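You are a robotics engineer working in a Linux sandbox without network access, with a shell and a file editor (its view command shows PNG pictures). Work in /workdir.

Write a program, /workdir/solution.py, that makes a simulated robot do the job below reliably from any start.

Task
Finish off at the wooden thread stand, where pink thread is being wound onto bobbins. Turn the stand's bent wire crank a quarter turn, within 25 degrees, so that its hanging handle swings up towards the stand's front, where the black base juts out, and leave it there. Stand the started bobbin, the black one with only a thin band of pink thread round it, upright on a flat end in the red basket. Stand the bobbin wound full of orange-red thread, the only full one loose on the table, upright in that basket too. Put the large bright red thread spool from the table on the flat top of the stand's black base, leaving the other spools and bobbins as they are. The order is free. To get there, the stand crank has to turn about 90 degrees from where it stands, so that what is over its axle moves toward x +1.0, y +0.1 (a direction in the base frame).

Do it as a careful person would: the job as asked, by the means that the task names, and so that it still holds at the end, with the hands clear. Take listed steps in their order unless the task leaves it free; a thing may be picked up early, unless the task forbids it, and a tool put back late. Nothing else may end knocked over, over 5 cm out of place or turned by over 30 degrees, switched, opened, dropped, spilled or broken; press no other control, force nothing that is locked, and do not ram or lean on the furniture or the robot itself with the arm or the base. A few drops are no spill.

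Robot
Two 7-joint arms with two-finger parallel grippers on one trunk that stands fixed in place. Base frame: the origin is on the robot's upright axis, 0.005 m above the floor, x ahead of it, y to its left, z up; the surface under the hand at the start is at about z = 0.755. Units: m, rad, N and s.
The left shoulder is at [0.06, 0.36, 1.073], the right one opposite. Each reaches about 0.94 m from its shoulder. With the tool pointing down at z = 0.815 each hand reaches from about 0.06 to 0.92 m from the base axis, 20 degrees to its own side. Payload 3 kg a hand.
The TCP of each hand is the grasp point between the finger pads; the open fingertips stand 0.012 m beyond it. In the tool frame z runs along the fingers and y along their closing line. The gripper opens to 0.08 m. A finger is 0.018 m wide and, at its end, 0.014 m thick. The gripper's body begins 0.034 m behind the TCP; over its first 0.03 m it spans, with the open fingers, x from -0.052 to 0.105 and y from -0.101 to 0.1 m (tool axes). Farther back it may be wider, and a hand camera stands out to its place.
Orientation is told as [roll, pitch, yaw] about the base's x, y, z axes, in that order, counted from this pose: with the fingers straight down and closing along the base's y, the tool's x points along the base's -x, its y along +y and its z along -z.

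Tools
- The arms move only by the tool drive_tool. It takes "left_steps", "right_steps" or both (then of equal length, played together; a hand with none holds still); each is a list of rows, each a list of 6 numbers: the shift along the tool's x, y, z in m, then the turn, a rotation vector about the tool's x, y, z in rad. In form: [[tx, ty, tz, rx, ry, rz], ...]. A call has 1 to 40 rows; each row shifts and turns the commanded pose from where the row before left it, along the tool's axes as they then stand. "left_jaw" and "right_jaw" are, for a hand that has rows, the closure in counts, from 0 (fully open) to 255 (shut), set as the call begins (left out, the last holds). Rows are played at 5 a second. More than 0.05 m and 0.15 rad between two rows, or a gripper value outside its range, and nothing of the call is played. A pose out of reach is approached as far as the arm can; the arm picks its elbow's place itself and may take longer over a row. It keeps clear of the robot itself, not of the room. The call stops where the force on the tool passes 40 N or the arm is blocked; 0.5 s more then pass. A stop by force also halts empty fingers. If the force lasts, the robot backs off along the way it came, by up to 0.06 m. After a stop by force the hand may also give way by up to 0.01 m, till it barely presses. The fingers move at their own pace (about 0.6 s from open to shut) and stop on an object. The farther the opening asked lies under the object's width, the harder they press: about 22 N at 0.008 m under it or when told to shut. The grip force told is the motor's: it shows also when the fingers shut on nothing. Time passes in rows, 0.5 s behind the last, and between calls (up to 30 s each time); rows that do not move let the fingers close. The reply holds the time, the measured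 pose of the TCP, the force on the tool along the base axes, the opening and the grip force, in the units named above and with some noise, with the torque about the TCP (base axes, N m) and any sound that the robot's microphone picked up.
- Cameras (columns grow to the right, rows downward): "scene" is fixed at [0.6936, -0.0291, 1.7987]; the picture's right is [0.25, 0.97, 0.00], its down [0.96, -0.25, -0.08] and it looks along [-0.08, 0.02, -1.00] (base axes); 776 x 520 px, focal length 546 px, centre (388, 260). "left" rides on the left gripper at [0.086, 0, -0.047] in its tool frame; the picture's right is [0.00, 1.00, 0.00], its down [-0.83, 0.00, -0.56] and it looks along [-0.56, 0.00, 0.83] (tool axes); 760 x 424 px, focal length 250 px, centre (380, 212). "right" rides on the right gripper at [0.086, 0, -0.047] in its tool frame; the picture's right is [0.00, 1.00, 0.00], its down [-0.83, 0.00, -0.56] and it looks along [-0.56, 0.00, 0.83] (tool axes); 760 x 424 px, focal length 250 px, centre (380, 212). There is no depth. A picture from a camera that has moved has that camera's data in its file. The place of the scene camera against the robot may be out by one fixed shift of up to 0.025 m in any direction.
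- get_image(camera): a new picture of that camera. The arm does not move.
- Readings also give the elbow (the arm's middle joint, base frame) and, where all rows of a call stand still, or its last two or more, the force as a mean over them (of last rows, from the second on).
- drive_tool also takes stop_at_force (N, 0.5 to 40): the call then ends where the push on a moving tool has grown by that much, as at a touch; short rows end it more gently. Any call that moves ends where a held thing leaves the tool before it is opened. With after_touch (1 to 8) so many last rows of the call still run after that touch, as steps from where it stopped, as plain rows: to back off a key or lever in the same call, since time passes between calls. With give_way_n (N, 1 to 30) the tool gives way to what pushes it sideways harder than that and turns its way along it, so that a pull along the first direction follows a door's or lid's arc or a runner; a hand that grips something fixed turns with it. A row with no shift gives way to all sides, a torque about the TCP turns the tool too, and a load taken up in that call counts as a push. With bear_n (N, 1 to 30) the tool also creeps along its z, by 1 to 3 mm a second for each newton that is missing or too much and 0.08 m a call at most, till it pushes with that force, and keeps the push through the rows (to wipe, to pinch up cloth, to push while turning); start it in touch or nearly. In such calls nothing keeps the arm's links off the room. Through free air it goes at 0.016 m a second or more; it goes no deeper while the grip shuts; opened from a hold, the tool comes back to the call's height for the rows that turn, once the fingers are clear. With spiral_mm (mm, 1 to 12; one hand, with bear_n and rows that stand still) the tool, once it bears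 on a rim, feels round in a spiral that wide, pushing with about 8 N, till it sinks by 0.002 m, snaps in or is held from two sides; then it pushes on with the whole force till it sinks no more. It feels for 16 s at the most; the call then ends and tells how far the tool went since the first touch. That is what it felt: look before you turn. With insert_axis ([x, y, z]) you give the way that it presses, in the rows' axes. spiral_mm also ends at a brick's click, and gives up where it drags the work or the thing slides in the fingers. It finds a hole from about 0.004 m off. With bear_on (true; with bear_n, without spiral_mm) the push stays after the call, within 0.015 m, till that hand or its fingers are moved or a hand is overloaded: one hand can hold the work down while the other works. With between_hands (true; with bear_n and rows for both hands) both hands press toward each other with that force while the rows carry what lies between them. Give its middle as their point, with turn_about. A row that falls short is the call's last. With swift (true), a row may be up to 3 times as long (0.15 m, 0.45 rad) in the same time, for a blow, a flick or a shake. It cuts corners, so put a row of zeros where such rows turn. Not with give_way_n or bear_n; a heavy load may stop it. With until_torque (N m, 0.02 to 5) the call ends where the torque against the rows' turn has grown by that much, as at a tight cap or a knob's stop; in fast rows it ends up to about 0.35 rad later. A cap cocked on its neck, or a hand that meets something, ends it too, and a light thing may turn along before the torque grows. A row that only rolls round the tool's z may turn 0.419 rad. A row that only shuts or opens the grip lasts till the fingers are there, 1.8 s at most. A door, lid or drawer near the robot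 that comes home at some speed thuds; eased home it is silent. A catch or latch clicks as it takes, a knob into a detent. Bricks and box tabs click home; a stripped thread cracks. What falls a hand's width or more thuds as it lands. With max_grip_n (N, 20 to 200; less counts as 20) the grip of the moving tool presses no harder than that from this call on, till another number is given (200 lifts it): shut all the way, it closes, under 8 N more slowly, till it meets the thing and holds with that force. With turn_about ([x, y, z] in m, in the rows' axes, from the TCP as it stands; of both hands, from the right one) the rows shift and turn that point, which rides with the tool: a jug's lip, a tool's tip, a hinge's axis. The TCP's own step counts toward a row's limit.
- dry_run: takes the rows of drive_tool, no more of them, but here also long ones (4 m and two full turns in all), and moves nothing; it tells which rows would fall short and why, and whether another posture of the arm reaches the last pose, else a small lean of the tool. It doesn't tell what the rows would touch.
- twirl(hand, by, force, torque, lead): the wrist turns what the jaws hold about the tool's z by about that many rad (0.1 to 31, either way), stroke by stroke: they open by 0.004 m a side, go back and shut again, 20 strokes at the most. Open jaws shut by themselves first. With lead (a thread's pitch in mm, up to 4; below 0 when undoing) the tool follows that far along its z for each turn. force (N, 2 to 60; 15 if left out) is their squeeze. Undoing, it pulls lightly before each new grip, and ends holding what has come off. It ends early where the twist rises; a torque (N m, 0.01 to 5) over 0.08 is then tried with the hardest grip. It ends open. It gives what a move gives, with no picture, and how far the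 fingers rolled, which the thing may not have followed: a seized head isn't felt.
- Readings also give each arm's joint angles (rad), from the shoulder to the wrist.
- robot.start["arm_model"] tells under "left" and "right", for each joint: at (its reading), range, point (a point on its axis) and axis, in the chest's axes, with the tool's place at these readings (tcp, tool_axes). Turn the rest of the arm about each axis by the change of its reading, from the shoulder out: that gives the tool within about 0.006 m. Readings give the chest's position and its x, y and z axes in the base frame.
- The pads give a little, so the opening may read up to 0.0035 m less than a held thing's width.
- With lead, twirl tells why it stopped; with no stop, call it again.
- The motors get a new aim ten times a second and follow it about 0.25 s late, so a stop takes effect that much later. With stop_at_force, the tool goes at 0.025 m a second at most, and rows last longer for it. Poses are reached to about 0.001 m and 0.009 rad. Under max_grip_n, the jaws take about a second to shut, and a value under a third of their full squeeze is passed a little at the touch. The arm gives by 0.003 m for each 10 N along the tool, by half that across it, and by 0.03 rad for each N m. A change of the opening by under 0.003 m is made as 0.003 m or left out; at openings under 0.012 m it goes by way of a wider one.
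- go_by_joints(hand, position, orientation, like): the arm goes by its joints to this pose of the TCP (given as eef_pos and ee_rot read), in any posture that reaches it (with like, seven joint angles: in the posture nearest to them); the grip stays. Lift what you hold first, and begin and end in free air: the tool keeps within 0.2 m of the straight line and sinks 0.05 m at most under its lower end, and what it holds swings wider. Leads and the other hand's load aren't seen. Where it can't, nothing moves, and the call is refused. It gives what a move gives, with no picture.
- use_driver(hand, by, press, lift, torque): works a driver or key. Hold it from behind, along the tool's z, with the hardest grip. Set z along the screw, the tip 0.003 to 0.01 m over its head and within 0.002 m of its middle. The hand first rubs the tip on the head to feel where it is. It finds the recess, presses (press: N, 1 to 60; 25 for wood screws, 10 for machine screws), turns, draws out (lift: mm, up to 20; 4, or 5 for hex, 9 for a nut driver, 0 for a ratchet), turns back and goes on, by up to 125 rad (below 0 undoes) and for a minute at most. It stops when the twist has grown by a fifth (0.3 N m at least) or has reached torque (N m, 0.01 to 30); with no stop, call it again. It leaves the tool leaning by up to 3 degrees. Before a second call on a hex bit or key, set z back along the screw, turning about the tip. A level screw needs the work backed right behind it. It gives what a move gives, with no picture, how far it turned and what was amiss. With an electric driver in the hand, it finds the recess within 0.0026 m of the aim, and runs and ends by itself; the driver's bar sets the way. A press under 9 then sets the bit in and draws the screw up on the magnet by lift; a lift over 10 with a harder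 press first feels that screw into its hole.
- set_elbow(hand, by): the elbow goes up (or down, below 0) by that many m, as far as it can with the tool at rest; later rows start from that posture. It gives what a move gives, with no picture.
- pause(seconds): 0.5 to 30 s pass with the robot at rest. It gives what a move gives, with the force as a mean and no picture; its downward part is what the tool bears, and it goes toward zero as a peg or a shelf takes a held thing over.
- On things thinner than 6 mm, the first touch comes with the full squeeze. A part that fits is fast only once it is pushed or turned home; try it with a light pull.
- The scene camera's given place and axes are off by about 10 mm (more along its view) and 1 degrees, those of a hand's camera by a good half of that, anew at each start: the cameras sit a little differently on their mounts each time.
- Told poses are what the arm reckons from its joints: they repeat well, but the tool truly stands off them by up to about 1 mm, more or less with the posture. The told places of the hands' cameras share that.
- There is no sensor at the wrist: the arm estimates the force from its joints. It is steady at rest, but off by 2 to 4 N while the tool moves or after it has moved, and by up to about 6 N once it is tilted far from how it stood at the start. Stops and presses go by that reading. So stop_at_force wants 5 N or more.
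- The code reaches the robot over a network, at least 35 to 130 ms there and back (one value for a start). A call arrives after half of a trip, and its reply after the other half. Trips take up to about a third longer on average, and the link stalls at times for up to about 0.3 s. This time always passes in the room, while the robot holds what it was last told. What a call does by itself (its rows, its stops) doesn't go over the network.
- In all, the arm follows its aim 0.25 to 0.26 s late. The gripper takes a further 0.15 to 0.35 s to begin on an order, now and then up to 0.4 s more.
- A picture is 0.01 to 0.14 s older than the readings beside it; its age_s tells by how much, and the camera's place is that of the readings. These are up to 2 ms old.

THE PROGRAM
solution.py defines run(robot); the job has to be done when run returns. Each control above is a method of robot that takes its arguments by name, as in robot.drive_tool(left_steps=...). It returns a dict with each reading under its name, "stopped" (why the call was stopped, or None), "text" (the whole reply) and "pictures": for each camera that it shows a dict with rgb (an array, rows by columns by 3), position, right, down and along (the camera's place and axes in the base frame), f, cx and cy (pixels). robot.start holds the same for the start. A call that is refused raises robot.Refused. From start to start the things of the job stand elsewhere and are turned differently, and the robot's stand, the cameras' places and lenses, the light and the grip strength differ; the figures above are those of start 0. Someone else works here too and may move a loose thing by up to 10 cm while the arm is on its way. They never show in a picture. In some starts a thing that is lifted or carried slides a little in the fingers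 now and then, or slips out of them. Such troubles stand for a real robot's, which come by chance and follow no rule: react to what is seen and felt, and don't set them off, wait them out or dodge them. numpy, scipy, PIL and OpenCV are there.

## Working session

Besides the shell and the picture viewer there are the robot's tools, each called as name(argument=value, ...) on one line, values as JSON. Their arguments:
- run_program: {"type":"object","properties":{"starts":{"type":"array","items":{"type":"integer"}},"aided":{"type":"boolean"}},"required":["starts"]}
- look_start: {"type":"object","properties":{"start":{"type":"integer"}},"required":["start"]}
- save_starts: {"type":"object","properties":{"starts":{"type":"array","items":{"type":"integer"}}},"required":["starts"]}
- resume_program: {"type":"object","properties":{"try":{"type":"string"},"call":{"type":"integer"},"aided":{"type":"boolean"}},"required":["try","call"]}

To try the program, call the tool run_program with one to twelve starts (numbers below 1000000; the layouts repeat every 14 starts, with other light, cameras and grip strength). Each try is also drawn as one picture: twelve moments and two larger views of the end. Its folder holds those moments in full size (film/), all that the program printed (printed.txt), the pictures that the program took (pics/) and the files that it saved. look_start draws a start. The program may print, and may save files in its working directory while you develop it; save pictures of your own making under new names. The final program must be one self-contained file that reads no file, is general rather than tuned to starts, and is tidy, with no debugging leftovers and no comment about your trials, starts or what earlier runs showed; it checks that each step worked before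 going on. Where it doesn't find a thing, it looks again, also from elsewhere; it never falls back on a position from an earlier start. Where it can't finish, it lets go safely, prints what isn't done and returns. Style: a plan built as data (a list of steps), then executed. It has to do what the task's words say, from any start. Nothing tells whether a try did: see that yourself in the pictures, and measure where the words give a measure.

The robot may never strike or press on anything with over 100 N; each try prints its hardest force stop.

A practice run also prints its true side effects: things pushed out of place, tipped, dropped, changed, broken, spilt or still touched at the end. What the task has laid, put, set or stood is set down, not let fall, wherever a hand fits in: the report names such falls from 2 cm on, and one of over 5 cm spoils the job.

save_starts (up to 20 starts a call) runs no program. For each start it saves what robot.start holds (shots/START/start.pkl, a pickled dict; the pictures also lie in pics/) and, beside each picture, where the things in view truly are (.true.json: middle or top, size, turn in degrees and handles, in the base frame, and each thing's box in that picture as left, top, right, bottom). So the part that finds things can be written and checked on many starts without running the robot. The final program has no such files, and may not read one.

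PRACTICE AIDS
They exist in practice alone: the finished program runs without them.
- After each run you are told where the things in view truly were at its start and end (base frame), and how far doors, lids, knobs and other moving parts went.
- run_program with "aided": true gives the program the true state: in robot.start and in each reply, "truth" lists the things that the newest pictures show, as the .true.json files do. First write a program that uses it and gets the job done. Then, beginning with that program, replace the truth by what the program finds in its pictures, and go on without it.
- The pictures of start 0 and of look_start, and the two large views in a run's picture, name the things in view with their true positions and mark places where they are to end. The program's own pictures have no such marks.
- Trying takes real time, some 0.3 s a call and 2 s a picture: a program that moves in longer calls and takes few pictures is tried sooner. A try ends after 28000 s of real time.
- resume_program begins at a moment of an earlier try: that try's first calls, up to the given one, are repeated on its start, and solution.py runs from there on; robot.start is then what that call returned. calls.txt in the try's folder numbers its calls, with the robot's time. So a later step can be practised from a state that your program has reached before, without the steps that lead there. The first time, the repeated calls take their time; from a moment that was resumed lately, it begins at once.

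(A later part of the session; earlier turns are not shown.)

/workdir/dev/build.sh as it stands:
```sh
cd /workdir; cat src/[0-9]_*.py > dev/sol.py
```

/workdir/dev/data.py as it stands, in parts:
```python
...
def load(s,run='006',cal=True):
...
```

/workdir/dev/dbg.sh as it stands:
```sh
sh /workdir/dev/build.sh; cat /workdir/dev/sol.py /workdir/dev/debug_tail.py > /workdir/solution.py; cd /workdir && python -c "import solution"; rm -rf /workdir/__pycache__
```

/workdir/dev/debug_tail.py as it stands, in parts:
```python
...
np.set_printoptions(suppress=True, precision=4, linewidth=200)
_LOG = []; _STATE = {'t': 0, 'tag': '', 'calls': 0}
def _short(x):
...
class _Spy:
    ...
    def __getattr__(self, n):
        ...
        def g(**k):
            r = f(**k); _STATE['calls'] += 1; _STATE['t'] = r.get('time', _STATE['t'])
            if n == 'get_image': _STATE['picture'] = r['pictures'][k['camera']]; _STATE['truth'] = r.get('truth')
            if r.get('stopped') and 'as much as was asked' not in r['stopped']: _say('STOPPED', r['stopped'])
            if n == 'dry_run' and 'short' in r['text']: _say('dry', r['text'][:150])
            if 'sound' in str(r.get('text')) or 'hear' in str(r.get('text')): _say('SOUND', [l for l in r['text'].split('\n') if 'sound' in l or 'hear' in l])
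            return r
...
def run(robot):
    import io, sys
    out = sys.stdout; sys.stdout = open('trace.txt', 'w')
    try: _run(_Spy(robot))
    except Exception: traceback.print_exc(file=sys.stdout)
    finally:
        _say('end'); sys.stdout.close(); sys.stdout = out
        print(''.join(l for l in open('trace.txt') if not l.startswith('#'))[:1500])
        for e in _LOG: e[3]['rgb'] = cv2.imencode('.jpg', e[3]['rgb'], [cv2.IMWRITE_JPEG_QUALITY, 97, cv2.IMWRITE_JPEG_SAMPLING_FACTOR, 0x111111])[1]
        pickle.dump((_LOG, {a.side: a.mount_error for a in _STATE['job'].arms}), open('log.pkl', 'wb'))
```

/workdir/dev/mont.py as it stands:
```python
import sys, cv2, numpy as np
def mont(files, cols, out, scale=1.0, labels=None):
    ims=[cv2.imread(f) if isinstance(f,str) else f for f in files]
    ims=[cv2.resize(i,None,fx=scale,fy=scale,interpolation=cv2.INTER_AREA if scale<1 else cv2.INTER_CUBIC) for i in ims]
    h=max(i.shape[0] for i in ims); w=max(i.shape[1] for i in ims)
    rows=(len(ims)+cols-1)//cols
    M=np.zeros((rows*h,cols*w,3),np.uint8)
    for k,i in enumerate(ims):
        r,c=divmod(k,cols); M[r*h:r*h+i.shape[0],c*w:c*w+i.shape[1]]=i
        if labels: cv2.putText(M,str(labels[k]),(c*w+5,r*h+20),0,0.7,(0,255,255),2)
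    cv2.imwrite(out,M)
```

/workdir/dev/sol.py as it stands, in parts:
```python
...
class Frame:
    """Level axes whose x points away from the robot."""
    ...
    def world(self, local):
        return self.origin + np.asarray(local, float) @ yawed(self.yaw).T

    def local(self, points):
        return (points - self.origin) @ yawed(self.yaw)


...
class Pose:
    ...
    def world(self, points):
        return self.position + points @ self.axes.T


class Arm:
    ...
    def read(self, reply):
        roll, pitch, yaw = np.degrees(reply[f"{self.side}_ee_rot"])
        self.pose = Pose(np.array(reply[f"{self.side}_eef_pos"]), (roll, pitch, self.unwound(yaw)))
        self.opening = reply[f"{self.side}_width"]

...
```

View /workdir/dev/o.png

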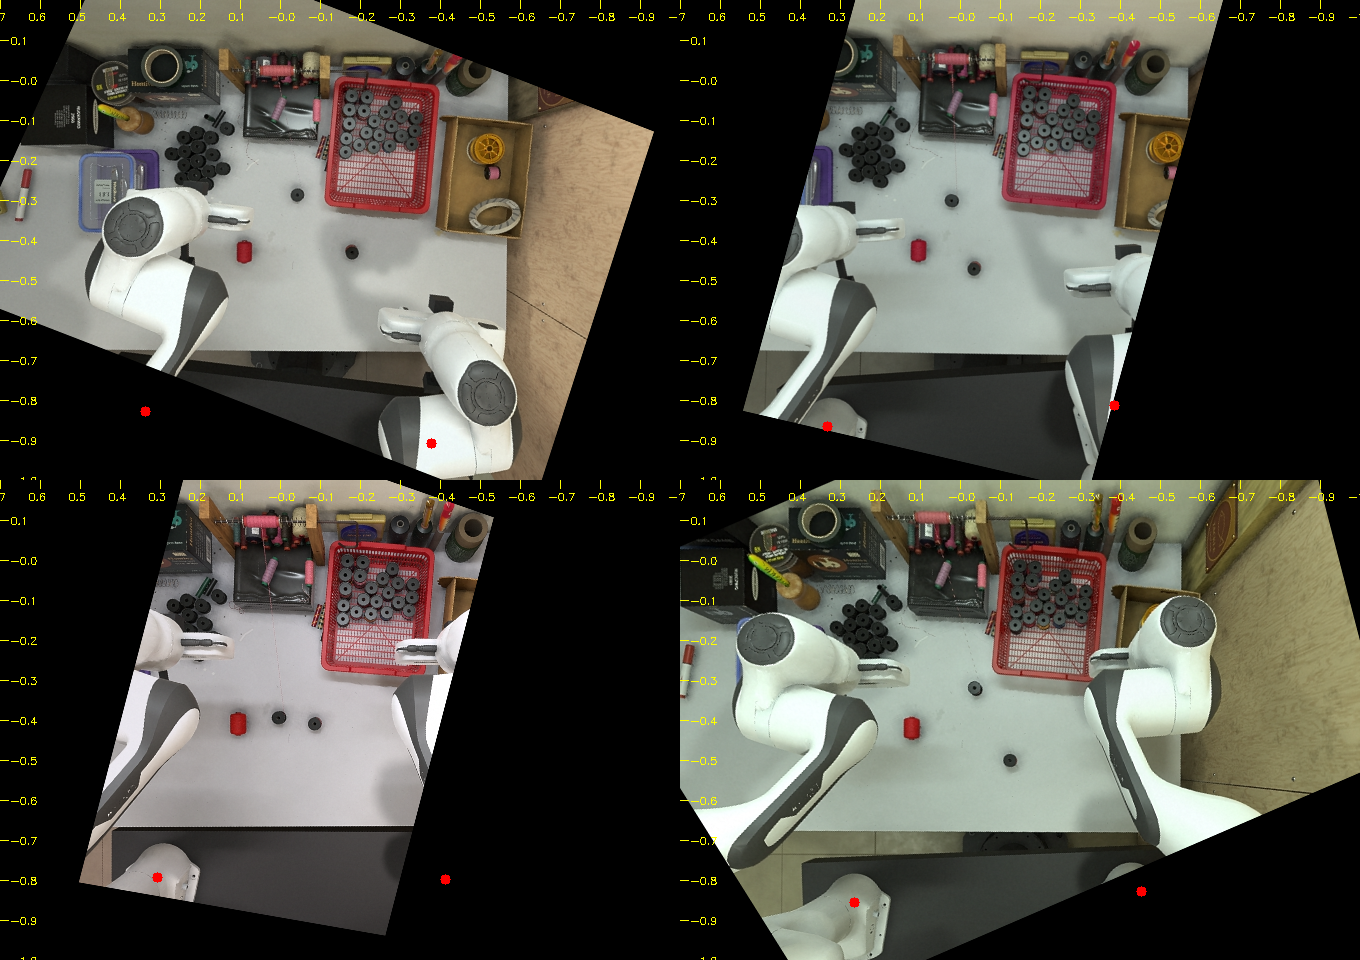

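```bash
cd /workdir && python - <<'EOF'
p='dev/debug_tail.py'; s=open(p).read()
s=s.replace("""            if r.get('stopped') and""","""            if n in ('drive_tool', 'go_by_joints', 'set_elbow'):
                for side in ('left', 'right'):
                    if f'{side}_steps' in k or k.get('hand') == side:
                        _JOINTS.append((_STATE['calls'], _STATE['tag'], side, r[f'{side}_eef_pos'], np.degrees(r[f'{side}_ee_rot']).round(1).tolist(), r[f'{side}_joint angles'], r[f'{side}_elbow'], r[f'{side}_width'], r[f'{side}_force'], k.get(f'{side}_steps')))
            if r.get('stopped') and""")
s=s.replace("_LOG = [];","_LOG = []; _JOINTS = [];")
s=s.replace("""        for e in _LOG:""","""        pickle.dump(_JOINTS, open('joints.pkl', 'wb'))
        for e in _LOG:""")
s=s.replace("[:1500])","[:700])")
open(p,'w').write(s)
EOF
sh dev/dbg.sh
```

```text
(no output)
```

run_program(starts=[1,2], aided=true)

```text
start 1: the program ran to its end; ended at 344 s after 244 calls; force stops 0; side effects: wound bobbin tipped; wound bobbin was dropped, not set down; picture: runs/009_start1/film.png
truly, at the start (base frame, m): stand crank middle [0.894, -0.104, 0.962], turned to 0.0 degrees (shut 0.0, open 360.0); started bobbin middle [0.617, 0.01, 0.777], turned -11.0 degrees; red basket top [0.741, -0.263, 0.765], turned -99.0 degrees; wound bobbin middle [0.444, -0.036, 0.777], turned 36.0 degrees; large thread spool middle [0.498, 0.1, 0.781], turned -95.0 degrees; thread stand base top [0.824, -0.025, 0.84], turned -95.0 degrees; right lid clip middle [0.668, 0.329, 0.856], turned to 0.0 degrees (shut 0.0, open 95.0); empty bobbin middle [0.677, 0.186, 0.777], turned -57.0 degrees; empty bobbin middle [0.71, 0.175, 0.777], turned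 -56.0 degrees; empty bobbin middle [0.702, 0.211, 0.777], turned -81.0 degrees; empty bobbin middle [0.714, 0.14, 0.777], turned -34.0 degrees; front lid clip middle [0.578, 0.402, 0.856], turned to 0.0 degrees (shut 0.0, open 95.0); empty bobbin middle [0.696, 0.245, 0.777], turned -44.0 degrees; clip lid middle [0.673, 0.395, 0.865], turned -95.0 degrees; empty bobbin middle [0.737, 0.201, 0.777], turned -35.0 degrees; empty bobbin middle [0.73, 0.235, 0.777], turned -70.0 degrees
truly, at the end (base frame, m): stand crank middle [0.883, -0.106, 0.98], turned to -90.3 degrees (shut 0.0, open 360.0); started bobbin middle [0.686, -0.275, 0.781], turned 22.0 degrees; red basket top [0.741, -0.263, 0.765], turned -99.0 degrees; wound bobbin middle [0.676, -0.196, 0.782], turned 68.0 degrees; large thread spool middle [0.805, -0.053, 0.86], turned -79.0 degrees; thread stand base top [0.825, -0.027, 0.84], turned -94.0 degrees; front lid clip middle [0.578, 0.402, 0.856], turned to 0.0 degrees (shut 0.0, open 95.0); filament tape roll middle [0.55, -0.529, 0.821], turned 114.0 degrees; clip lid middle [0.673, 0.395, 0.865], turned -95.0 degrees; right lid clip middle [0.668, 0.329, 0.856], turned to 0.0 degrees (shut 0.0, open 95.0); treble hook middle [0.617, 0.362, 0.777], turned -178.0 degrees; clear box middle [0.673, 0.395, 0.814], turned -95.0 degrees; open carton middle [0.648, -0.496, 0.808], turned -100.0 degrees; medium silver lure middle [0.669, 0.397, 0.774], turned -80.0 degrees; purple lid middle [0.672, 0.391, 0.766], turned -93.0 degrees
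truly, parts that move: stand crank turns from 0 (shut) to 360 (open) degrees: 0 at the start, -90.3 to 0.1 on the way, -90.3 at the end; right lid clip turns from 0 (shut) to 95 (open) degrees: 0 at the start, 0 to 0 on the way, 0 at the end; front lid clip turns from 0 (shut) to 95 (open) degrees: 0 at the start, 0 to 0 on the way, 0 at the end; left lid clip turns from 0 (shut) to 95 (open) degrees: 0 at the start, 0 to 0 on the way, 0 at the end; back lid clip turns from 0 (shut) to 95 (open) degrees: 0 at the start, 0 to 0 on the way, 0 at the end; tall reel box lid turns from 0 (shut) to 120 (open) degrees: -0 at the start, -0 to -0 on the way, -0 at the end; supply spool turns from 0 (shut) to 360 (open) degrees: 0 at the start, 0 to 343.1 on the way, 343.1 at the end
While trying to stand the wound bobbin in the basket: it slipped out of the fingers.
While trying to stand the wound bobbin in the basket: it slipped out of the fingers.
While trying to stand the wound bobbin in the basket: the wound bobbin is nowhere in sight.
While trying to stand the wound bobbin in the basket: the right arm was held up.
While trying to stand the wound bobbin in the basket: the wound bobbin is nowhere in sight.
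While trying to put the large spool on the stand's base: it slipped out of the fingers.
While trying to stand the wound bobbin in the basket: the right arm was held up.
While trying to stand the wound bobbin in the basket: the right arm was held up.
Not done: stand

start 2: the program ran to its end; ended at 252 s after 172 calls; force stops 0; side effects: none; picture: runs/009_start2/film.png
truly, at the start (base frame, m): stand crank middle [0.854, -0.011, 0.965], turned to 0.0 degrees (shut 0.0, open 360.0); started bobbin middle [0.458, 0.058, 0.779], turned -36.0 degrees; red basket top [0.716, -0.183, 0.768], turned -94.0 degrees; wound bobbin middle [0.444, -0.031, 0.779], turned -57.0 degrees; large thread spool middle [0.443, 0.158, 0.784], turned -90.0 degrees; thread stand base top [0.778, 0.062, 0.843], turned -90.0 degrees; filament tape roll middle [0.547, -0.465, 0.825], turned 119.0 degrees; empty bobbin middle [0.654, 0.217, 0.779], turned -29.0 degrees; open carton middle [0.643, -0.422, 0.811], turned -95.0 degrees; empty bobbin middle [0.613, 0.259, 0.779], turned -52.0 degrees; empty bobbin middle [0.647, 0.251, 0.779], turned -51.0 degrees; wound bobbin middle [0.723, -0.262, 0.783], turned -12.0 degrees; right lid clip middle [0.592, 0.4, 0.859], turned to 0.0 degrees (shut 0.0, open 95.0); gold line spool middle [0.714, -0.449, 0.814], turned -90.0 degrees; red basket middle [0.716, -0.183, 0.807], turned -94.0 degrees; empty bobbin middle [0.636, 0.286, 0.779], turned -76.0 degrees
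truly, at the end (base frame, m): stand crank middle [0.844, -0.012, 0.982], turned to -89.0 degrees (shut 0.0, open 360.0); started bobbin middle [0.661, -0.158, 0.783], turned -170.0 degrees; red basket top [0.716, -0.183, 0.768], turned -94.0 degrees; wound bobbin middle [0.665, -0.199, 0.783], turned -18.0 degrees; large thread spool middle [0.761, 0.028, 0.863], turned -74.0 degrees; thread stand base top [0.779, 0.061, 0.843], turned -89.0 degrees; red basket middle [0.716, -0.183, 0.807], turned -94.0 degrees; wound bobbin middle [0.723, -0.262, 0.783], turned -12.0 degrees; wound bobbin middle [0.718, -0.207, 0.783], turned -36.0 degrees; open carton middle [0.643, -0.422, 0.811], turned -95.0 degrees; wound bobbin middle [0.743, -0.236, 0.783], turned -32.0 degrees; wound bobbin middle [0.714, -0.168, 0.783], turned -42.0 degrees; wound bobbin middle [0.756, -0.269, 0.783], turned -13.0 degrees; gold line spool middle [0.714, -0.449, 0.814], turned -90.0 degrees; wound bobbin middle [0.744, -0.182, 0.783], turned -15.0 degrees; wound bobbin middle [0.719, -0.133, 0.783], turned -53.0 degrees
truly, parts that move: stand crank turns from 0 (shut) to 360 (open) degrees: 0 at the start, -89 to 0.1 on the way, -89 at the end; right lid clip turns from 0 (shut) to 95 (open) degrees: 0 at the start, 0 to 0 on the way, 0 at the end; supply spool turns from 0 (shut) to 360 (open) degrees: 0 at the start, 0 to 0 on the way, 0 at the end; front lid clip turns from 0 (shut) to 95 (open) degrees: 0 at the start, 0 to 0 on the way, 0 at the end; back lid clip turns from 0 (shut) to 95 (open) degrees: 0 at the start, 0 to 0 on the way, 0 at the end; tall reel box lid turns from 0 (shut) to 120 (open) degrees: -0 at the start, -0 to -0 on the way, -0 at the end; left lid clip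 turns from 0 (shut) to 95 (open) degrees: 0 at the start, 0 to 0 on the way, 0 at the end
While trying to stand the started bobbin in the basket: the started bobbin is no longer where it was.
While trying to put the large spool on the stand's base: the right arm was held up.
While trying to put the large spool on the stand's base: the right arm was held up.
While trying to put the large spool on the stand's base: the right arm was held up.
Not done: put the large spool on the stand's base.
```

```bash
cd /workdir && cat > dev/j.py <<'EOF'
import sys,pickle,numpy as np
np.set_printoptions(suppress=True,precision=2,linewidth=200)
J=pickle.load(open(f'/workdir/runs/{sys.argv[1]}/joints.pkl','rb')); side=sys.argv[2]
a,b=(int(sys.argv[3]),int(sys.argv[4])) if len(sys.argv)>3 else (0,9999)
last=None
for c,tag,s,p,r,q,e,w,f,rows in J:
    if s==side and a<=c<=b:
        if last is None or np.abs(np.array(q)-last).max()>0.15:
            print(c,tag[-14:],np.array(p),np.round(r).astype(int),'q',np.array(q),'el',np.array(e)); last=np.array(q)
EOF
python dev/j.py 009_start2 right; grep -v "   name" runs/009_start1/trace.txt | cut -c1-200 | sed -n 10,75p
```

```text
1  [ 0.4  -0.37  1.12] [0 0 0] q [ 0.03 -0.69 -0.05  2.58 -0.03  1.25  0.  ] el [-0.08 -0.37  1.37]
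19  [ 0.55 -0.25  1.1 ] [0 0 0] q [ 0.11 -0.16  0.1   2.17  0.02  1.13  0.21] el [ 0.09 -0.35  1.4 ]
21  [ 0.62 -0.28  1.05] [  0 -15  35] q [ 0.11 -0.02  0.01  2.23  0.18  0.72 -0.61] el [ 0.13 -0.35  1.39]
23  [ 0.66 -0.24  1.05] [ 20 -10  10] q [ 0.1   0.14  0.02  1.99  0.46  0.9  -0.36] el [ 0.19 -0.35  1.37]
25  [ 0.7  -0.16  1.06] [ 0 12  0] q [0.29 0.54 0.   1.29 0.06 1.51 0.27] el [ 0.28 -0.29  1.3 ]
27  [ 0.68 -0.14  1.04] [  0 -35   0] q [ 0.48  0.18 -0.16  2.12 -0.56  0.3   0.83] el [ 0.19 -0.31  1.37]
29  [ 0.62 -0.08  1.05] [-20 -15  -5] q [ 0.64  0.27 -0.07  1.8  -0.46  1.14  0.92] el [ 0.19 -0.27  1.36]
31  [ 0.66 -0.04  1.05] [  0 -10 -35] q [ 0.58  0.39 -0.07  1.62 -0.15  1.07  1.2 ] el [ 0.23 -0.26  1.34]
33  [ 0.42 -0.1   1.06] [0 5 0] q [ 0.58 -0.26  0.02  2.38  0.06  1.09  0.57] el [ 0.06 -0.36  1.4 ]
35 inspect_basket [ 0.64 -0.13  0.97] [ 0 14 -4] q [ 0.46  0.47 -0.13  1.65  0.16  1.25  0.34] el [ 0.26 -0.27  1.32]
37 inspect_basket [ 0.63 -0.23  0.97] [ 0 14 -4] q [ 0.37  0.37 -0.18  1.81  0.14  1.21  0.2 ] el [ 0.24 -0.3   1.34]
39 inspect_basket [ 0.67 -0.18  0.92] [ 0 14 -4] q [ 0.39  0.57 -0.14  1.63  0.17  1.19  0.25] el [ 0.29 -0.28  1.3 ]
41 /locate [0.38 0.05 0.92] [0 0 0] q [ 0.83  0.15  0.07  2.32 -0.02  0.68  0.92] el [ 0.14 -0.26  1.37]
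43 /locate [ 0.38 -0.11  0.92] [0 0 0] q [ 0.69 -0.15 -0.03  2.7  -0.    0.59  0.66] el [ 0.09 -0.34  1.4 ]
47 /pick [ 0.44 -0.03  0.83] [ 0 14  0] q [ 0.74  0.37 -0.06  2.22  0.26  0.76  0.47] el [ 0.2  -0.24  1.34]
53  [ 0.66 -0.2   0.91] [ 0 14 38] q [ 0.43  0.54 -0.18  1.71  0.    1.12 -0.38] el [ 0.28 -0.28  1.3 ]
56 /set_down/feel [ 0.66 -0.2   0.81] [ 0 14 38] q [ 0.41  0.71 -0.15  1.71  0.01  0.96 -0.38] el [ 0.31 -0.26  1.26]
61 inspect_basket [ 0.64 -0.13  0.97] [ 0 14 -4] q [ 0.51  0.48 -0.18  1.64  0.18  1.26  0.33] el [ 0.26 -0.27  1.32]
63 inspect_basket [ 0.63 -0.23  0.97] [ 0 14 -4] q [ 0.41  0.37 -0.23  1.81  0.16  1.21  0.19] el [ 0.24 -0.3   1.34]
65 inspect_basket [ 0.67 -0.18  0.92] [ 0 14 -4] q [ 0.43  0.57 -0.19  1.63  0.2   1.19  0.24] el [ 0.28 -0.28  1.29]
67 /locate [0.39 0.14 0.92] [0 0 0] q [ 1.    0.34 -0.02  2.03  0.01  0.77  0.97] el [ 0.16 -0.21  1.34]
69 /locate [ 0.39 -0.02  0.92] [0 0 0] q [ 0.87  0.04 -0.08  2.48  0.    0.63  0.79] el [ 0.12 -0.29  1.39]
73 /pick [0.46 0.06 0.83] [ 0 14  0] q [ 0.83  0.53 -0.07  1.96  0.27  0.85  0.57] el [ 0.22 -0.19  1.3 ]
77 /locate [0.4  0.14 0.92] [0 0 0] q [ 1.04  0.35 -0.07  2.02  0.04  0.78  0.95] el [ 0.16 -0.2   1.34]
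79 /locate [ 0.39 -0.02  0.92] [0 0 0] q [ 0.92  0.04 -0.13  2.48  0.01  0.63  0.79] el [ 0.12 -0.29  1.39]
81 /locate [0.33 0.1  0.92] [0 0 0] q [ 1.04  0.18  0.01  2.27 -0.01  0.69  1.05] el [ 0.13 -0.24  1.37]
83 /locate [ 0.33 -0.06  0.92] [0 0 0] q [ 1.   -0.16 -0.17  2.71 -0.05  0.59  0.88] el [ 0.09 -0.34  1.4 ]
87 /pick [0.39 0.02 0.83] [ 0 14  0] q [ 0.97  0.37 -0.14  2.24  0.35  0.74  0.54] el [ 0.18 -0.21  1.34]
93  [ 0.54 -0.16  0.91] [  0  14 -46] q [ 0.76  0.24 -0.42  2.21  0.43  0.86  0.84] el [ 0.19 -0.28  1.36]
94  [ 0.66 -0.16  0.91] [  0  14 -46] q [ 0.62  0.54 -0.39  1.76  0.48  1.05  0.8 ] el [ 0.26 -0.25  1.3 ]
97 /set_down/feel [ 0.66 -0.16  0.81] [  0  14 -46] q [ 0.59  0.72 -0.35  1.75  0.58  0.91  0.71] el [ 0.3  -0.23  1.26]
102 inspect_basket [ 0.64 -0.13  0.97] [ 0 14 -4] q [ 0.61  0.48 -0.3   1.65  0.25  1.26  0.29] el [ 0.25 -0.26  1.32]
104 inspect_basket [ 0.63 -0.23  0.97] [ 0 14 -4] q [ 0.56  0.39 -0.4   1.81  0.22  1.22  0.15] el [ 0.24 -0.28  1.34]
106 inspect_basket [ 0.67 -0.18  0.92] [ 0 14 -4] q [ 0.56  0.59 -0.34  1.63  0.28  1.2   0.18] el [ 0.28 -0.26  1.29]
108 /inspect_base [ 0.4  -0.37  1.12] [0 0 0] q [ 0.44 -0.76 -0.39  2.58 -0.27  1.29  0.23] el [-0.07 -0.46  1.36]
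136 /inspect_crank [ 0.72 -0.08  0.97] [  0 -50 -10] q [ 0.61  0.45 -0.23  1.87 -1.38  0.36  1.83] el [ 0.24 -0.26  1.32]
138 /inspect_crank [ 0.74 -0.15  1.06] [  0 -30  11] q [ 0.01  0.3   0.31  1.89 -0.33  0.46  0.35] el [ 0.23 -0.33  1.35]
140 /inspect_crank [ 0.72 -0.19  0.97] [  0 -55  20] q [ 0.33  0.47 -0.21  2.17 -0.51 -0.51  0.41] el [ 0.27 -0.31  1.32]
144  [ 0.77 -0.13  0.97] [  0 -56   1] q [ 0.97  0.72 -0.68  1.95  0.29 -0.28  0.3 ] el [ 0.25 -0.18  1.27]
145 /feel [ 0.84 -0.13  0.92] [  0 -56   0] q [ 0.76  0.96 -0.56  1.6   0.26 -0.22  0.34] el [ 0.31 -0.18  1.2 ]
147  [ 0.8  -0.13  0.99] [  0 -27   1] q [ 0.66  0.63 -0.42  1.58  0.16  0.53  0.24] el [ 0.28 -0.23  1.28]
149  [ 0.77 -0.13  1.06] [  0 -27   1] q [ 0.74  0.46 -0.47  1.69  0.08  0.59  0.28] el [ 0.24 -0.25  1.32]
151 /inspect_crank [ 0.72 -0.08  0.97] [  0 -50 -10] q [ 1.34  0.75 -1.01  2.01 -0.13  0.01  0.99] el [ 0.18 -0.14  1.27]
153 /inspect_crank [ 0.73 -0.15  1.06] [  0 -30  11] q [ 0.61  0.3  -0.31  1.9   0.04  0.43  0.11] el [ 0.21 -0.28  1.35]
155 /inspect_crank [ 0.72 -0.19  0.97] [  0 -55  21] q [-0.2   0.5   0.47  2.21  0.03 -0.46 -0.29] el [ 0.28 -0.37  1.32]
157 inspect_basket [ 0.64 -0.13  0.97] [ 0 14 -4] q [ 0.76  0.51 -0.49  1.65  0.34  1.28  0.24] el [ 0.24 -0.24  1.31]
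159 inspect_basket [ 0.63 -0.23  0.97] [ 0 14 -4] q [ 0.72  0.42 -0.57  1.8   0.29  1.24  0.1 ] el [ 0.23 -0.27  1.33]
161 inspect_basket [ 0.67 -0.18  0.92] [ 0 14 -4] q [ 0.68  0.61 -0.5   1.63  0.38  1.22  0.12] el [ 0.27 -0.24  1.29]
163 /inspect_base [ 0.45 -0.33  1.08] [0 2 0] q [ 0.69 -0.56 -0.56  2.51 -0.3   1.18  0.34] el [ 0.   -0.46  1.38]
166 /inspect_crank [ 0.72 -0.08  0.98] [  0 -50  -9] q [ 0.81  0.48 -0.47  1.88 -1.26  0.27  1.79] el [ 0.23 -0.23  1.32]
168 /inspect_crank [ 0.74 -0.15  1.06] [  0 -30  10] q [ 0.13  0.29  0.18  1.9  -0.26  0.44  0.31] el [ 0.23 -0.32  1.35]
170 /inspect_crank [ 0.72 -0.19  0.97] [  0 -55  21] q [ 0.19  0.47 -0.05  2.18 -0.41 -0.49  0.26] el [ 0.27 -0.32  1.32]
172  [ 0.57 -0.27  1.04] [ -1 -29  12] q [-1.99  0.37  2.09  2.54 -0.79  0.37  0.53] el [ 0.1  -0.46  1.38]
#44 t66 locate wound bobbin right -> (T(B,[ 0.4435 -0.0371  0.7767],None,s0.970,sup1.00),.) 
#45 t66 best_grasp right T(B,[ 0.4435 -0.0371  0.7767],None,s0.970,sup1.00) [20] -> P([ 0.4435 -0.0371  0.786 ],[ 0. 14.  0.]) 
#48 t69   fit /pick T(B,[ 0.4437 -0.0367  0.7768],None,s0.979,sup1.00)
#49 t72 feel right P([ 0.4437 -0.0367  0.786 ],[ 0. 14.  0.]) 0.0050 8 -> None [ 0.723  -0.3271 -0.135 ]
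#50 t73 close_on right 0.0323 0.0060 -> None 0.0324
#51 t74 pick right wound bobbin T(B,[ 0.4435 -0.0371  0.7767],None,s0.970,sup1.00) P([ 0.4435 -0.0371  0.786 ],[ 0. 14.  0.]) -> None 
#52 t74 best_place right a(1722, 3) [13] a(1722, 13) a(1722, 13) -> P([ 0.6902 -0.2336  0.7894],[  0.   14.  -51.2]) room 0.0118 merit 0.0100
#53 t77 STOPPED stopped in row 1 (right hand): the held thing left the tool; the commanded pose is now the measured one
While trying to stand the wound bobbin in the basket: it slipped out of the fingers.
#61 t86 find_basket [3] 0.7621 Basket([ 0.7401 -0.2629  0.7617],-9.2,0.976) -> Basket([ 0.74   -0.263   0.7615],-9.2,0.976) 
#61 t86 inspect_basket -> [3] 
#65 t92 sight [2] [ 0.4435 -0.0371  0.7767] 0.2000 -> {wound bobbin:T(B,[ 0.4621 -0.0433  0.7765],None,s0.965,sup1.00),large spool:T(S,[0.4976 0.0992 0.7806],-4,s0.976,sup1.00),started bobbin:T(B,[0.6
#65 t92 locate wound bobbin right -> (T(B,[ 0.4621 -0.0433  0.7765],None,s0.965,sup1.00),.) 
#66 t92 best_grasp right T(B,[ 0.4621 -0.0433  0.7765],None,s0.965,sup1.00) [20] -> P([ 0.4621 -0.0433  0.7857],[ 0. 14.  0.]) 
#69 t95   fit /pick T(B,[ 0.4626 -0.0432  0.7766],None,s0.978,sup1.00)
#70 t98 feel right P([ 0.4626 -0.0432  0.7857],[ 0. 14.  0.]) 0.0050 8 -> None [-1.4043 -0.7899 -0.6422]
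#71 t100 close_on right 0.0323 0.0060 -> None 0.0328
#72 t101 pick right wound bobbin T(B,[ 0.4621 -0.0433  0.7765],None,s0.965,sup1.00) P([ 0.4621 -0.0433  0.7857],[ 0. 14.  0.]) -> None 
#73 t101 best_place right a(1722, 3) [13] a(1722, 13) a(1722, 13) -> P([ 0.6881 -0.2333  0.789 ],[  0.   14.  -51.2]) room 0.0118 merit 0.0100
#74 t106 STOPPED stopped in row 12 (right hand): the held thing left the tool; the commanded pose is now the measured one
While trying to stand the wound bobbin in the basket: it slipped out of the fingers.
#81 t112 find_basket [3] 0.7621 Basket([ 0.74   -0.263   0.7615],-9.2,0.976) -> Basket([ 0.7401 -0.2629  0.7614],-9.1,0.976) 
#81 t112 inspect_basket -> [3] 
#85 t118 sight [2] [ 0.4621 -0.0433  0.7765] 0.2000 -> {large spool:T(S,[0.4979 0.0993 0.7807],-5,s0.976,sup0.99),started bobbin:T(B,[0.6165 0.0094 0.7764],None,s0.962,sup1.00)} 
#107 t143 sight [10] [0.55 0.  ] 0.4500 -> {large spool:T(S,[0.4979 0.099  0.7814],-4,s0.962,sup1.00),started bobbin:T(B,[0.6167 0.0094 0.7767],None,s0.961,sup1.00)} 
While trying to stand the wound bobbin in the basket: the wound bobbin is nowhere in sight.
#107 t143 inspect_basket -> [3] 
#108 t152 STOPPED stopped in row 10 (right hand): the arm was blocked (forearm on something outside); the commanded pose is now the measured one
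While trying to stand the wound bobbin in the basket: the right arm was held up.
#108 t152 inspect_basket -> [3] 
#129 t174 sight [10] [0.55 0.  ] 0.4500 -> {large spool:T(S,[0.4978 0.0989 0.7813],-4,s0.959,sup1.00),started bobbin:T(B,[0.617  0.0093 0.7763],None,s0.965,sup1.00)} 
While trying to stand the wound bobbin in the basket: the wound bobbin is nowhere in sight.
#129 t174 inspect_basket -> [3] 
#133 t185 sight [2] [0.617  0.0093 0.7763] 0.2000 -> {large spool:T(S,[0.4976 0.0994 0.781 ],-5,s0.991,sup0.89),started bobbin:T(B,[0.6171 0.0094 0.7767],None,s0.967,sup1.00)} 
#133 t185 locate started bobbin right -> (T(B,[0.6171 0.0094 0.7767],None,s0.967,sup1.00),.) 
#134 t185 best_grasp right T(B,[0.6171 0.0094 0.7767],None,s0.967,sup1.00) [20] -> P([0.6171 0.0094 0.786 ],[ 0. 14.  0.]) 
#137 t189   fit /pick T(B,[0.6171 0.0097 0.7769],None,s0.976,sup1.00)
#138 t191 feel right P([0.6171 0.0097 0.786 ],[ 0. 14.  0.]) 0.0050 8 -> None [ 0.0618 -0.1219  0.2773]
#139 t193 close_on right 0.0322 0.0060 -> None 0.0322
#140 t194 pick right started bobbin T(B,[0.6171 0.0094 0.7767],None,s0.967,sup1.00) P([0.6171 0.0094 0.786 ],[ 0. 14.  0.]) -> None 
#141 t194 best_place right a(1722, 3) [13] a(1722, 13) a(1722, 13) -> P([ 0.6854 -0.2754  0.789 ],[ 0.  14.  32.9]) room 0.0118 merit 0.0100
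#144 t201   fit  (Basket([ 0.7406 -0.2627  0.7614],-9.2,0.976),0.6899)
#146 t204 feel right P([ 0.6854 -0.2754  0.807 ],[ 0.  14.  32.9]) 0.0050 8 -> None [ 1.2236 -0.5721  0.273 ]
#147 t208 feel right P([ 0.6854 -0.2754  0.784 ],[ 0.  14.  32.9]) 0.0015 6 -> None [0.1236 0.1279 6.073 ]
#149 t211 set_down right P([ 0.6854 -0.2754  0.789 ],[ 0.  14.  32.9]) -> [ 0.6855 -0.2754  0.7809] 
#156 t218 find_basket [3] 0.7621 Basket([ 0.7401 -0.2629  0.7614],-9.1,0.976) -> Basket([ 0.7401 -0.2629  0.7617],-9.1,0.976) 
#156 t218 inspect_basket -> [3] 
#156 t218   fit  T(B,[ 0.6854 -0.2756  0.7803],None,s0.968,sup1.00)
#160 t223 inspect_base -> (right,[2]) 
#164 t228 sight [2] [0.4976 0.0994 0.781 ] 0.2000 -> {large spool:T(S,[0.4976 0.0992 0.781 ],-5,s0.978,sup0.99)} 
#164 t228 locate large spool right -> (T(S,[0.4976 0.0992 0.781 ],-5,s0.978,sup0.99),.) 
#165 t228 best_grasp right T(S,[0.4976 0.0992 0.781 ],-5,s0.978,sup0.99) ((0,-20,-4.8101),(0,-20,175.1899)) -> P([0.4976 0.0992 0.783 ],[  0.  -20.   -4.8]) 
#168 t234   fit /pick T(S,[0.4977 0.0992 0.7811],-5,s0.982,sup0.94)
#169 t236 feel right P([0.4977 0.0992 0.783 ],[  0.  -20.   -4.8]) 0.0050 8 -> None [ 0.1206  0.2863 -0.2216]
#170 t238 close_on right 0.0385 0.0060 -> None 0.0388
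#171 t239 pick right large spool T(S,[0.4976 0.0992 0.781 ],-5,s0.978,sup0.99) P([0.4976 0.0992 0.783 ],[  0.  -20.   -4.8]) -> None 
#172 t239 best_place right a(1224, 3) [7] a(1224, 7) a(1224, 7) -> P([ 0.8021 -0.0464  0.8611],[  0.  -20.   11.1]) room 0.0047 merit -0.0051
#173 t242 STOPPED stopped in row 10 (right hand): the held thing left the tool; the commanded pose is now the measured one
#173 t242 SOUND ['heard: thud']
While trying to put the large spool on the stand's base: it slipped out of the fingers.
#178 t248 inspect_base -> (right,[2]) 
#182 t253 sight [2] [0.4976 0.0992 0.781 ] 0.2000 -> {large spool:T(S,[0.6367 0.0286 0.7871],None,s0.871,sup0.98)} 
#186 t258 sight [2] [0.6367 0.0286 0.7871] 0.2000 -> {large spool:T(S,[0.6473 0.0289 0.7816],2,s0.979,sup0.99)} 
#186 t258 locate large spool right -> (T(S,[0.6473 0.0289 0.7816],2,s0.979,sup0.99),.) 
#187 t258 best_grasp right T(S,[0.6473 0.0289 0.7816],2,s0.979,sup0.99) ((0,-20,1.8089),(0,-20,181.8089)) -> P([0.6473 0.0289 0.7836],[  0.  -20.    1.8]) 
#190 t262   fit /pick T(S,[0.6471 0.0292 0.7816],2,s0.980,sup0.93)
```

```bash
cd /workdir && grep -v "   name" runs/008_start5/trace.txt | cut -c1-190 | grep -A40 "inspect_base" | head -42; echo; grep -v "   name" runs/008_start6/trace.txt | cut -c1-190 | sed -n 10,40p;  grep -h "^#.* feel.* 0.0015 " runs/00[789]*/trace.txt | sed 's/.*None//' | tr '\n' ' '
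```

```text
#112 t175 inspect_base -> (left,[2]) 
#116 t180 sight [2] [0.4506 0.1266 0.7694] 0.2000 -> {large spool:T(S,[0.4486 0.1274 0.7697],-1,s0.969,sup1.00)} 
#116 t180 locate large spool left -> (T(S,[0.4486 0.1274 0.7697],-1,s0.969,sup1.00),.) 
#117 t180 best_grasp left T(S,[0.4486 0.1274 0.7697],-1,s0.969,sup1.00) ((0,-20,-0.8299),(0,-20,-180.8299)) -> P([0.4486 0.1274 0.7717],[  0.  -20.   -0.8]) 
#120 t184   fit /pick T(S,[0.4482 0.1273 0.7698],-1,s0.972,sup0.97)
#121 t187 feel left P([0.4482 0.1273 0.7717],[  0.  -20.   -0.8]) 0.0050 8 -> None [-0.6326 -0.3973  0.0709]
#122 t188 close_on left 0.0381 0.0060 -> None 0.0386
#123 t189 pick left large spool T(S,[0.4486 0.1274 0.7697],-1,s0.969,sup1.00) P([0.4486 0.1274 0.7717],[  0.  -20.   -0.8]) -> None 
#124 t189 best_place left a(1224, 3) [7] a(1224, 7) a(1224, 7) -> P([ 0.8098 -0.0272  0.8497],[  0.  -20.  -10.9]) room -0.0000 merit -0.0052
#125 t192 STOPPED stopped in row 5 (left hand): the held thing left the tool; the commanded pose is now the measured one
#125 t192 SOUND ['heard: thud']
While trying to put the large spool on the stand's base: it slipped out of the fingers.
#130 t197 inspect_base -> (left,[2]) 
#134 t203 sight [2] [0.4486 0.1274 0.7697] 0.2000 -> {large spool:T(S,[0.4479 0.1283 0.78  ],None,s0.968,sup1.00)} 
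#134 t203 locate large spool left -> (T(S,[0.4479 0.1283 0.78  ],None,s0.968,sup1.00),.) 
#135 t203 best_grasp left T(S,[0.4479 0.1283 0.78  ],None,s0.968,sup1.00) ((0,-20,0.0000)) -> P([0.4479 0.1283 0.8031],[  0. -20.   0.]) 
#138 t207   fit /pick T(S,[0.4476 0.1283 0.7801],None,s0.973,sup1.00)
#139 t210 feel left P([0.4476 0.1283 0.8031],[  0. -20.   0.]) 0.0050 8 -> None [-0.2461 -1.2851  0.0443]
#140 t211 close_on left 0.0381 0.0060 -> None 0.0386
#141 t212 pick left large spool T(S,[0.4479 0.1283 0.78  ],None,s0.968,sup1.00) P([0.4479 0.1283 0.8031],[  0. -20.   0.]) -> None 
#142 t212 best_place left a(1224, 3) [7] a(1224, 7) a(1224, 7) -> P([ 0.78   -0.0108  0.8798],[  0.  -20.   -0.9]) room 0.0166 merit 0.0084
#144 t219 feel left P([ 0.78   -0.0108  0.8978],[  0.  -20.   -0.9]) 0.0050 8 -> None [0.5904 0.4615 0.5505]
#145 t222 feel left P([ 0.78   -0.0108  0.8748],[  0.  -20.   -0.9]) 0.0015 6 -> None [0.4904 0.4615 5.9505]
#147 t225 set_down left P([ 0.78   -0.0108  0.8798],[  0.  -20.   -0.9]) -> [ 0.7804 -0.0103  0.8578] 
#152 t230 inspect_base -> (left,[2]) 
#152 t230   fit  T(S,[ 0.791  -0.0121  0.8491],-14,s1.017,sup0.84)
#159 t243   fit /inspect_crank (Stand([0.8623 0.0199 0.9652],-0.8,sw14.4),0.9918)
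#159 t243 inspect_crank -> right Stand([0.8623 0.0199 0.9652],-0.8,sw14.4)
#163 t252 feel right P([ 0.845  -0.1729  0.909 ],[  0.  -56.2  -0.8]) 0.0050 10 -> None [-0.4097 -0.1867  0.2726]
#164 t253 close_on right 0.0050 0.0025 -> None 0.0053
#174 t268   fit /inspect_crank (Stand([0.8635 0.0185 0.9652],-0.9,sw102.9),0.9946)
#174 t268 inspect_crank -> right Stand([0.8635 0.0185 0.9652],-0.9,sw102.9)
#180 t275 find_basket [3] 0.7521 Basket([ 0.7144 -0.2192  0.7517],-5.5,0.917) -> Basket([ 0.7146 -0.2193  0.7519],-5.5,0.917) 
#180 t275 inspect_basket -> [3] 
#180 t275   fit  T(B,[ 0.6683 -0.2331  0.7688],None,s0.915,sup0.97)
#180 t275 inspect_basket -> [3] 
#180 t275   fit  T(B,[ 0.6443 -0.2072  0.7687],None,s0.909,sup1.00)
#181 t280 STOPPED stopped in row 12 (right hand): the arm was blocked; the commanded pose is now the measured one
While trying to put the large spool on the stand's base: the right arm was held up.
#185 t285 inspect_base -> (left,[2]) 
#185 t285   fit  T(S,[ 0.7915 -0.0141  0.8497],-14,s1.022,sup0.84)
#192 t297   fit /inspect_crank (Stand([0.864  0.0183 0.9654],-0.9,sw102.8),0.9946)

#44 t66 locate wound bobbin right -> (T(B,[ 0.4151 -0.0709  0.7676],None,s0.943,sup1.00),.) 
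#45 t66 best_grasp right T(B,[ 0.4151 -0.0709  0.7676],None,s0.943,sup1.00) [20] -> P([ 0.4151 -0.0709  0.7765],[ 0. 14.  0.]) 
#48 t69   fit /pick T(B,[ 0.415  -0.0705  0.7677],None,s0.952,sup1.00)
#49 t72 feel right P([ 0.415  -0.0705  0.7765],[ 0. 14.  0.]) 0.0050 8 -> None [ 0.7635 -1.2487 -0.1239]
#50 t73 close_on right 0.0314 0.0060 -> None 0.0323
#51 t74 pick right wound bobbin T(B,[ 0.4151 -0.0709  0.7676],None,s0.943,sup1.00) P([ 0.4151 -0.0709  0.7765],[ 0. 14.  0.]) -> None 
#52 t74 best_place right a(1722, 3) [13] a(1722, 13) a(1722, 13) -> P([ 0.7184 -0.2264  0.7808],[ 0. 14. 32.]) room 0.0096 merit 0.0100
#53 t77 STOPPED stopped in row 1 (right hand): the held thing left the tool; the commanded pose is now the measured one
While trying to stand the wound bobbin in the basket: it slipped out of the fingers.
#61 t85 find_basket [3] 0.7544 Basket([ 0.7713 -0.2144  0.7538],-10.0,0.956) -> Basket([ 0.7712 -0.2147  0.7534],-10.0,0.955) 
#61 t85 inspect_basket -> [3] 
#65 t91 sight [2] [ 0.4151 -0.0709  0.7676] 0.2000 -> {wound bobbin:T(B,[ 0.4157 -0.0508  0.7675],None,s0.946,sup1.00),started bobbin:T(B,[ 0.4769 -0.0066  0.7678],None,s0.941,sup1.00)} 
#65 t91 locate wound bobbin right -> (T(B,[ 0.4157 -0.0508  0.7675],None,s0.946,sup1.00),.) 
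#66 t91 best_grasp right T(B,[ 0.4157 -0.0508  0.7675],None,s0.946,sup1.00) [20] -> P([ 0.4157 -0.0508  0.7765],[ 0. 14.  0.]) 
#69 t96   fit /pick T(B,[ 0.4137 -0.0511  0.7674],None,s0.944,sup0.12)
While trying to stand the wound bobbin in the basket: the wound bobbin is no longer where it was.
#70 t98 inspect_basket -> [3] 
#75 t102 sight [2] [ 0.4157 -0.0508  0.7675] 0.2000 -> {wound bobbin:T(B,[0.4193 0.0476 0.7674],None,s0.947,sup1.00),started bobbin:T(B,[ 0.4771 -0.0065  0.7676],None,s0.942,sup1.00),large s
#79 t107 sight [2] [0.4193 0.0476 0.7674] 0.2000 -> {wound bobbin:T(B,[0.4194 0.048  0.7673],None,s0.945,sup1.00),started bobbin:T(B,[ 0.4769 -0.0061  0.7677],None,s0.939,sup1.00),large spoo
#79 t107 locate wound bobbin right -> (T(B,[0.4194 0.048  0.7673],None,s0.945,sup1.00),.) 
#80 t107 best_grasp right T(B,[0.4194 0.048  0.7673],None,s0.945,sup1.00) [20] -> P([0.4194 0.048  0.7763],[ 0. 14.  0.]) 
#83 t112   fit /pick T(B,[0.4195 0.0479 0.7675],None,s0.957,sup1.00)
#84 t114 feel right P([0.4195 0.0479 0.7763],[ 0. 14.  0.]) 0.0050 8 -> None [-0.3912 -0.1445 -0.8779]
#85 t116 close_on right 0.0316 0.0060 -> None 0.0323
#86 t117 pick right wound bobbin T(B,[0.4194 0.048  0.7673],None,s0.945,sup1.00) P([0.4194 0.048  0.7763],[ 0. 14.  0.]) -> None 
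#87 t117 best_place right a(1722, 3) [13] a(1722, 13) a(1722, 13) -> P([ 0.7183 -0.2267  0.7803],[ 0. 14. 32.]) room 0.0096 merit 0.0098
#89 t123   fit  (Basket([ 0.7713 -0.2146  0.7534],-10.1,0.955),0.7086)
#91 t126 feel right P([ 0.7183 -0.2267  0.7983],[ 0. 14. 32.]) 0.0050 8 -> None [-0.271   0.0022 -0.5439]
#92 t130 feel right P([ 0.7183 -0.2267  0.7753],[ 0. 14. 32.]) 0.0015 6 -> None [0.929  0.1022 4.1561]
#94 t133 set_down right P([ 0.7183 -0.2267  0.7803],[ 0. 14. 32.]) -> [ 0.7192 -0.2266  0.7707] 
#101 t139 find_basket [3] 0.7544 Basket([ 0.7712 -0.2147  0.7534],-10.0,0.955) -> Basket([ 0.771  -0.2145  0.7539],-10.0,0.954) 
 [0.1572 0.0131 6.0149]  [ 0.1835 -0.1342  7.0346]  [-0.3     0.2542  4.7548]  [-0.7947 -0.2     4.0374]  [0.3087 0.6092 4.2861]  [-0.5208 -0.3452  4.5025]  [0.1656 0.2508 4.8135]  [0.2397 0.4062 4.6906]  [0.5138 0.4013 4.8784]  [ 0.3712 -0.2415  4.7455]  [-0.2699  0.387   3.7518]  [-0.1534  0.4415  5.6301]  [ 1.17  -0.037  5.077]  [0.1097 0.003  3.7545]  [0.6268 0.4557 4.5439]  [ 0.1761 -0.7547  4.2953]  [0.4904 0.4615 5.9505]  [0.929  0.1022 4.1561]  [0.1124 0.6524 3.5209]  [ 0.3037 -0.0259  5.4427]  [0.1236 0.1279 6.073 ]  [0.9047 0.2003 5.1417]  [0.1222 0.3196 5.1775]  [ 0.5585 -0.5844  5.5493]  [ 0.0718 -0.3012  6.5556] 
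```

```bash
cd /workdir && cat > dev/t7.py <<'EOF'
import sys; sys.path.insert(0,'/workdir/dev')
from data import *
import json
for s in list(range(18))+[28,29,30,31,1003,1004,50005,777777]:
    T={}
    for f in glob.glob(f'/workdir/shots/{s}/pics/*.true.json'):
        j=json.load(open(f)); L=j if isinstance(j,list) else j.get('things',j)
        for t in L: T.setdefault(t['name'],t)
    if s==0: print(T['thread stand base'],T['stand crank'])
    S=pickle.load(open(f'/workdir/shots/{s}/start.pkl','rb'))
    b=T['thread stand base']; top=np.array(b.get('top',b.get('middle'))); yaw=b['turn']+90 if 'turn' in b else b['turned']+90
    F=Frame(top,yaw); o=F.world([0.079,0,0]); F=Frame(o,yaw)
    g=lambda n: F.local(np.array(T[n].get('middle',T[n].get('top'))))[:2].round(2) if n in T else None
    print(s,o[:2].round(3),round(yaw,1),'sh',F.local(np.array([0.06,-0.36,0]))[:2].round(3),'rh',np.round(S['right_eef_pos'],2),'el',np.round(S['right_elbow'],2),'lh',np.round(S['left_eef_pos'],2),'st',g('started bobbin'),'sp',g('large thread spool'),'bk',g('red basket'))
EOF
python dev/t7.py
```

```text
{'name': 'thread stand base', 'top': [0.842, 0.111, 0.833], 'size': [0.16, 0.084], 'yaw': -84.0} {'name': 'stand crank', 'centre': [0.925, 0.047, 0.955], 'handles': [[0.921, -0.061, 0.888]], 'moves': 'turns', 'axis': [0.11, -0.99, 0.0], 'pivot': [0.92, 0.118, 0.969], 'now': 0.0, 'shut_open': [0.0, 360.0], 'box': [385, 386, 561, 455]}Traceback (most recent call last):
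  File "/workdir/dev/t7.py", line 11, in <module>
    b=T['thread stand base']; top=np.array(b.get('top',b.get('middle'))); yaw=b['turn']+90 if 'turn' in b else b['turned']+90
                                                                                                               ~^^^^^^^^^^
KeyError: 'turned'
```

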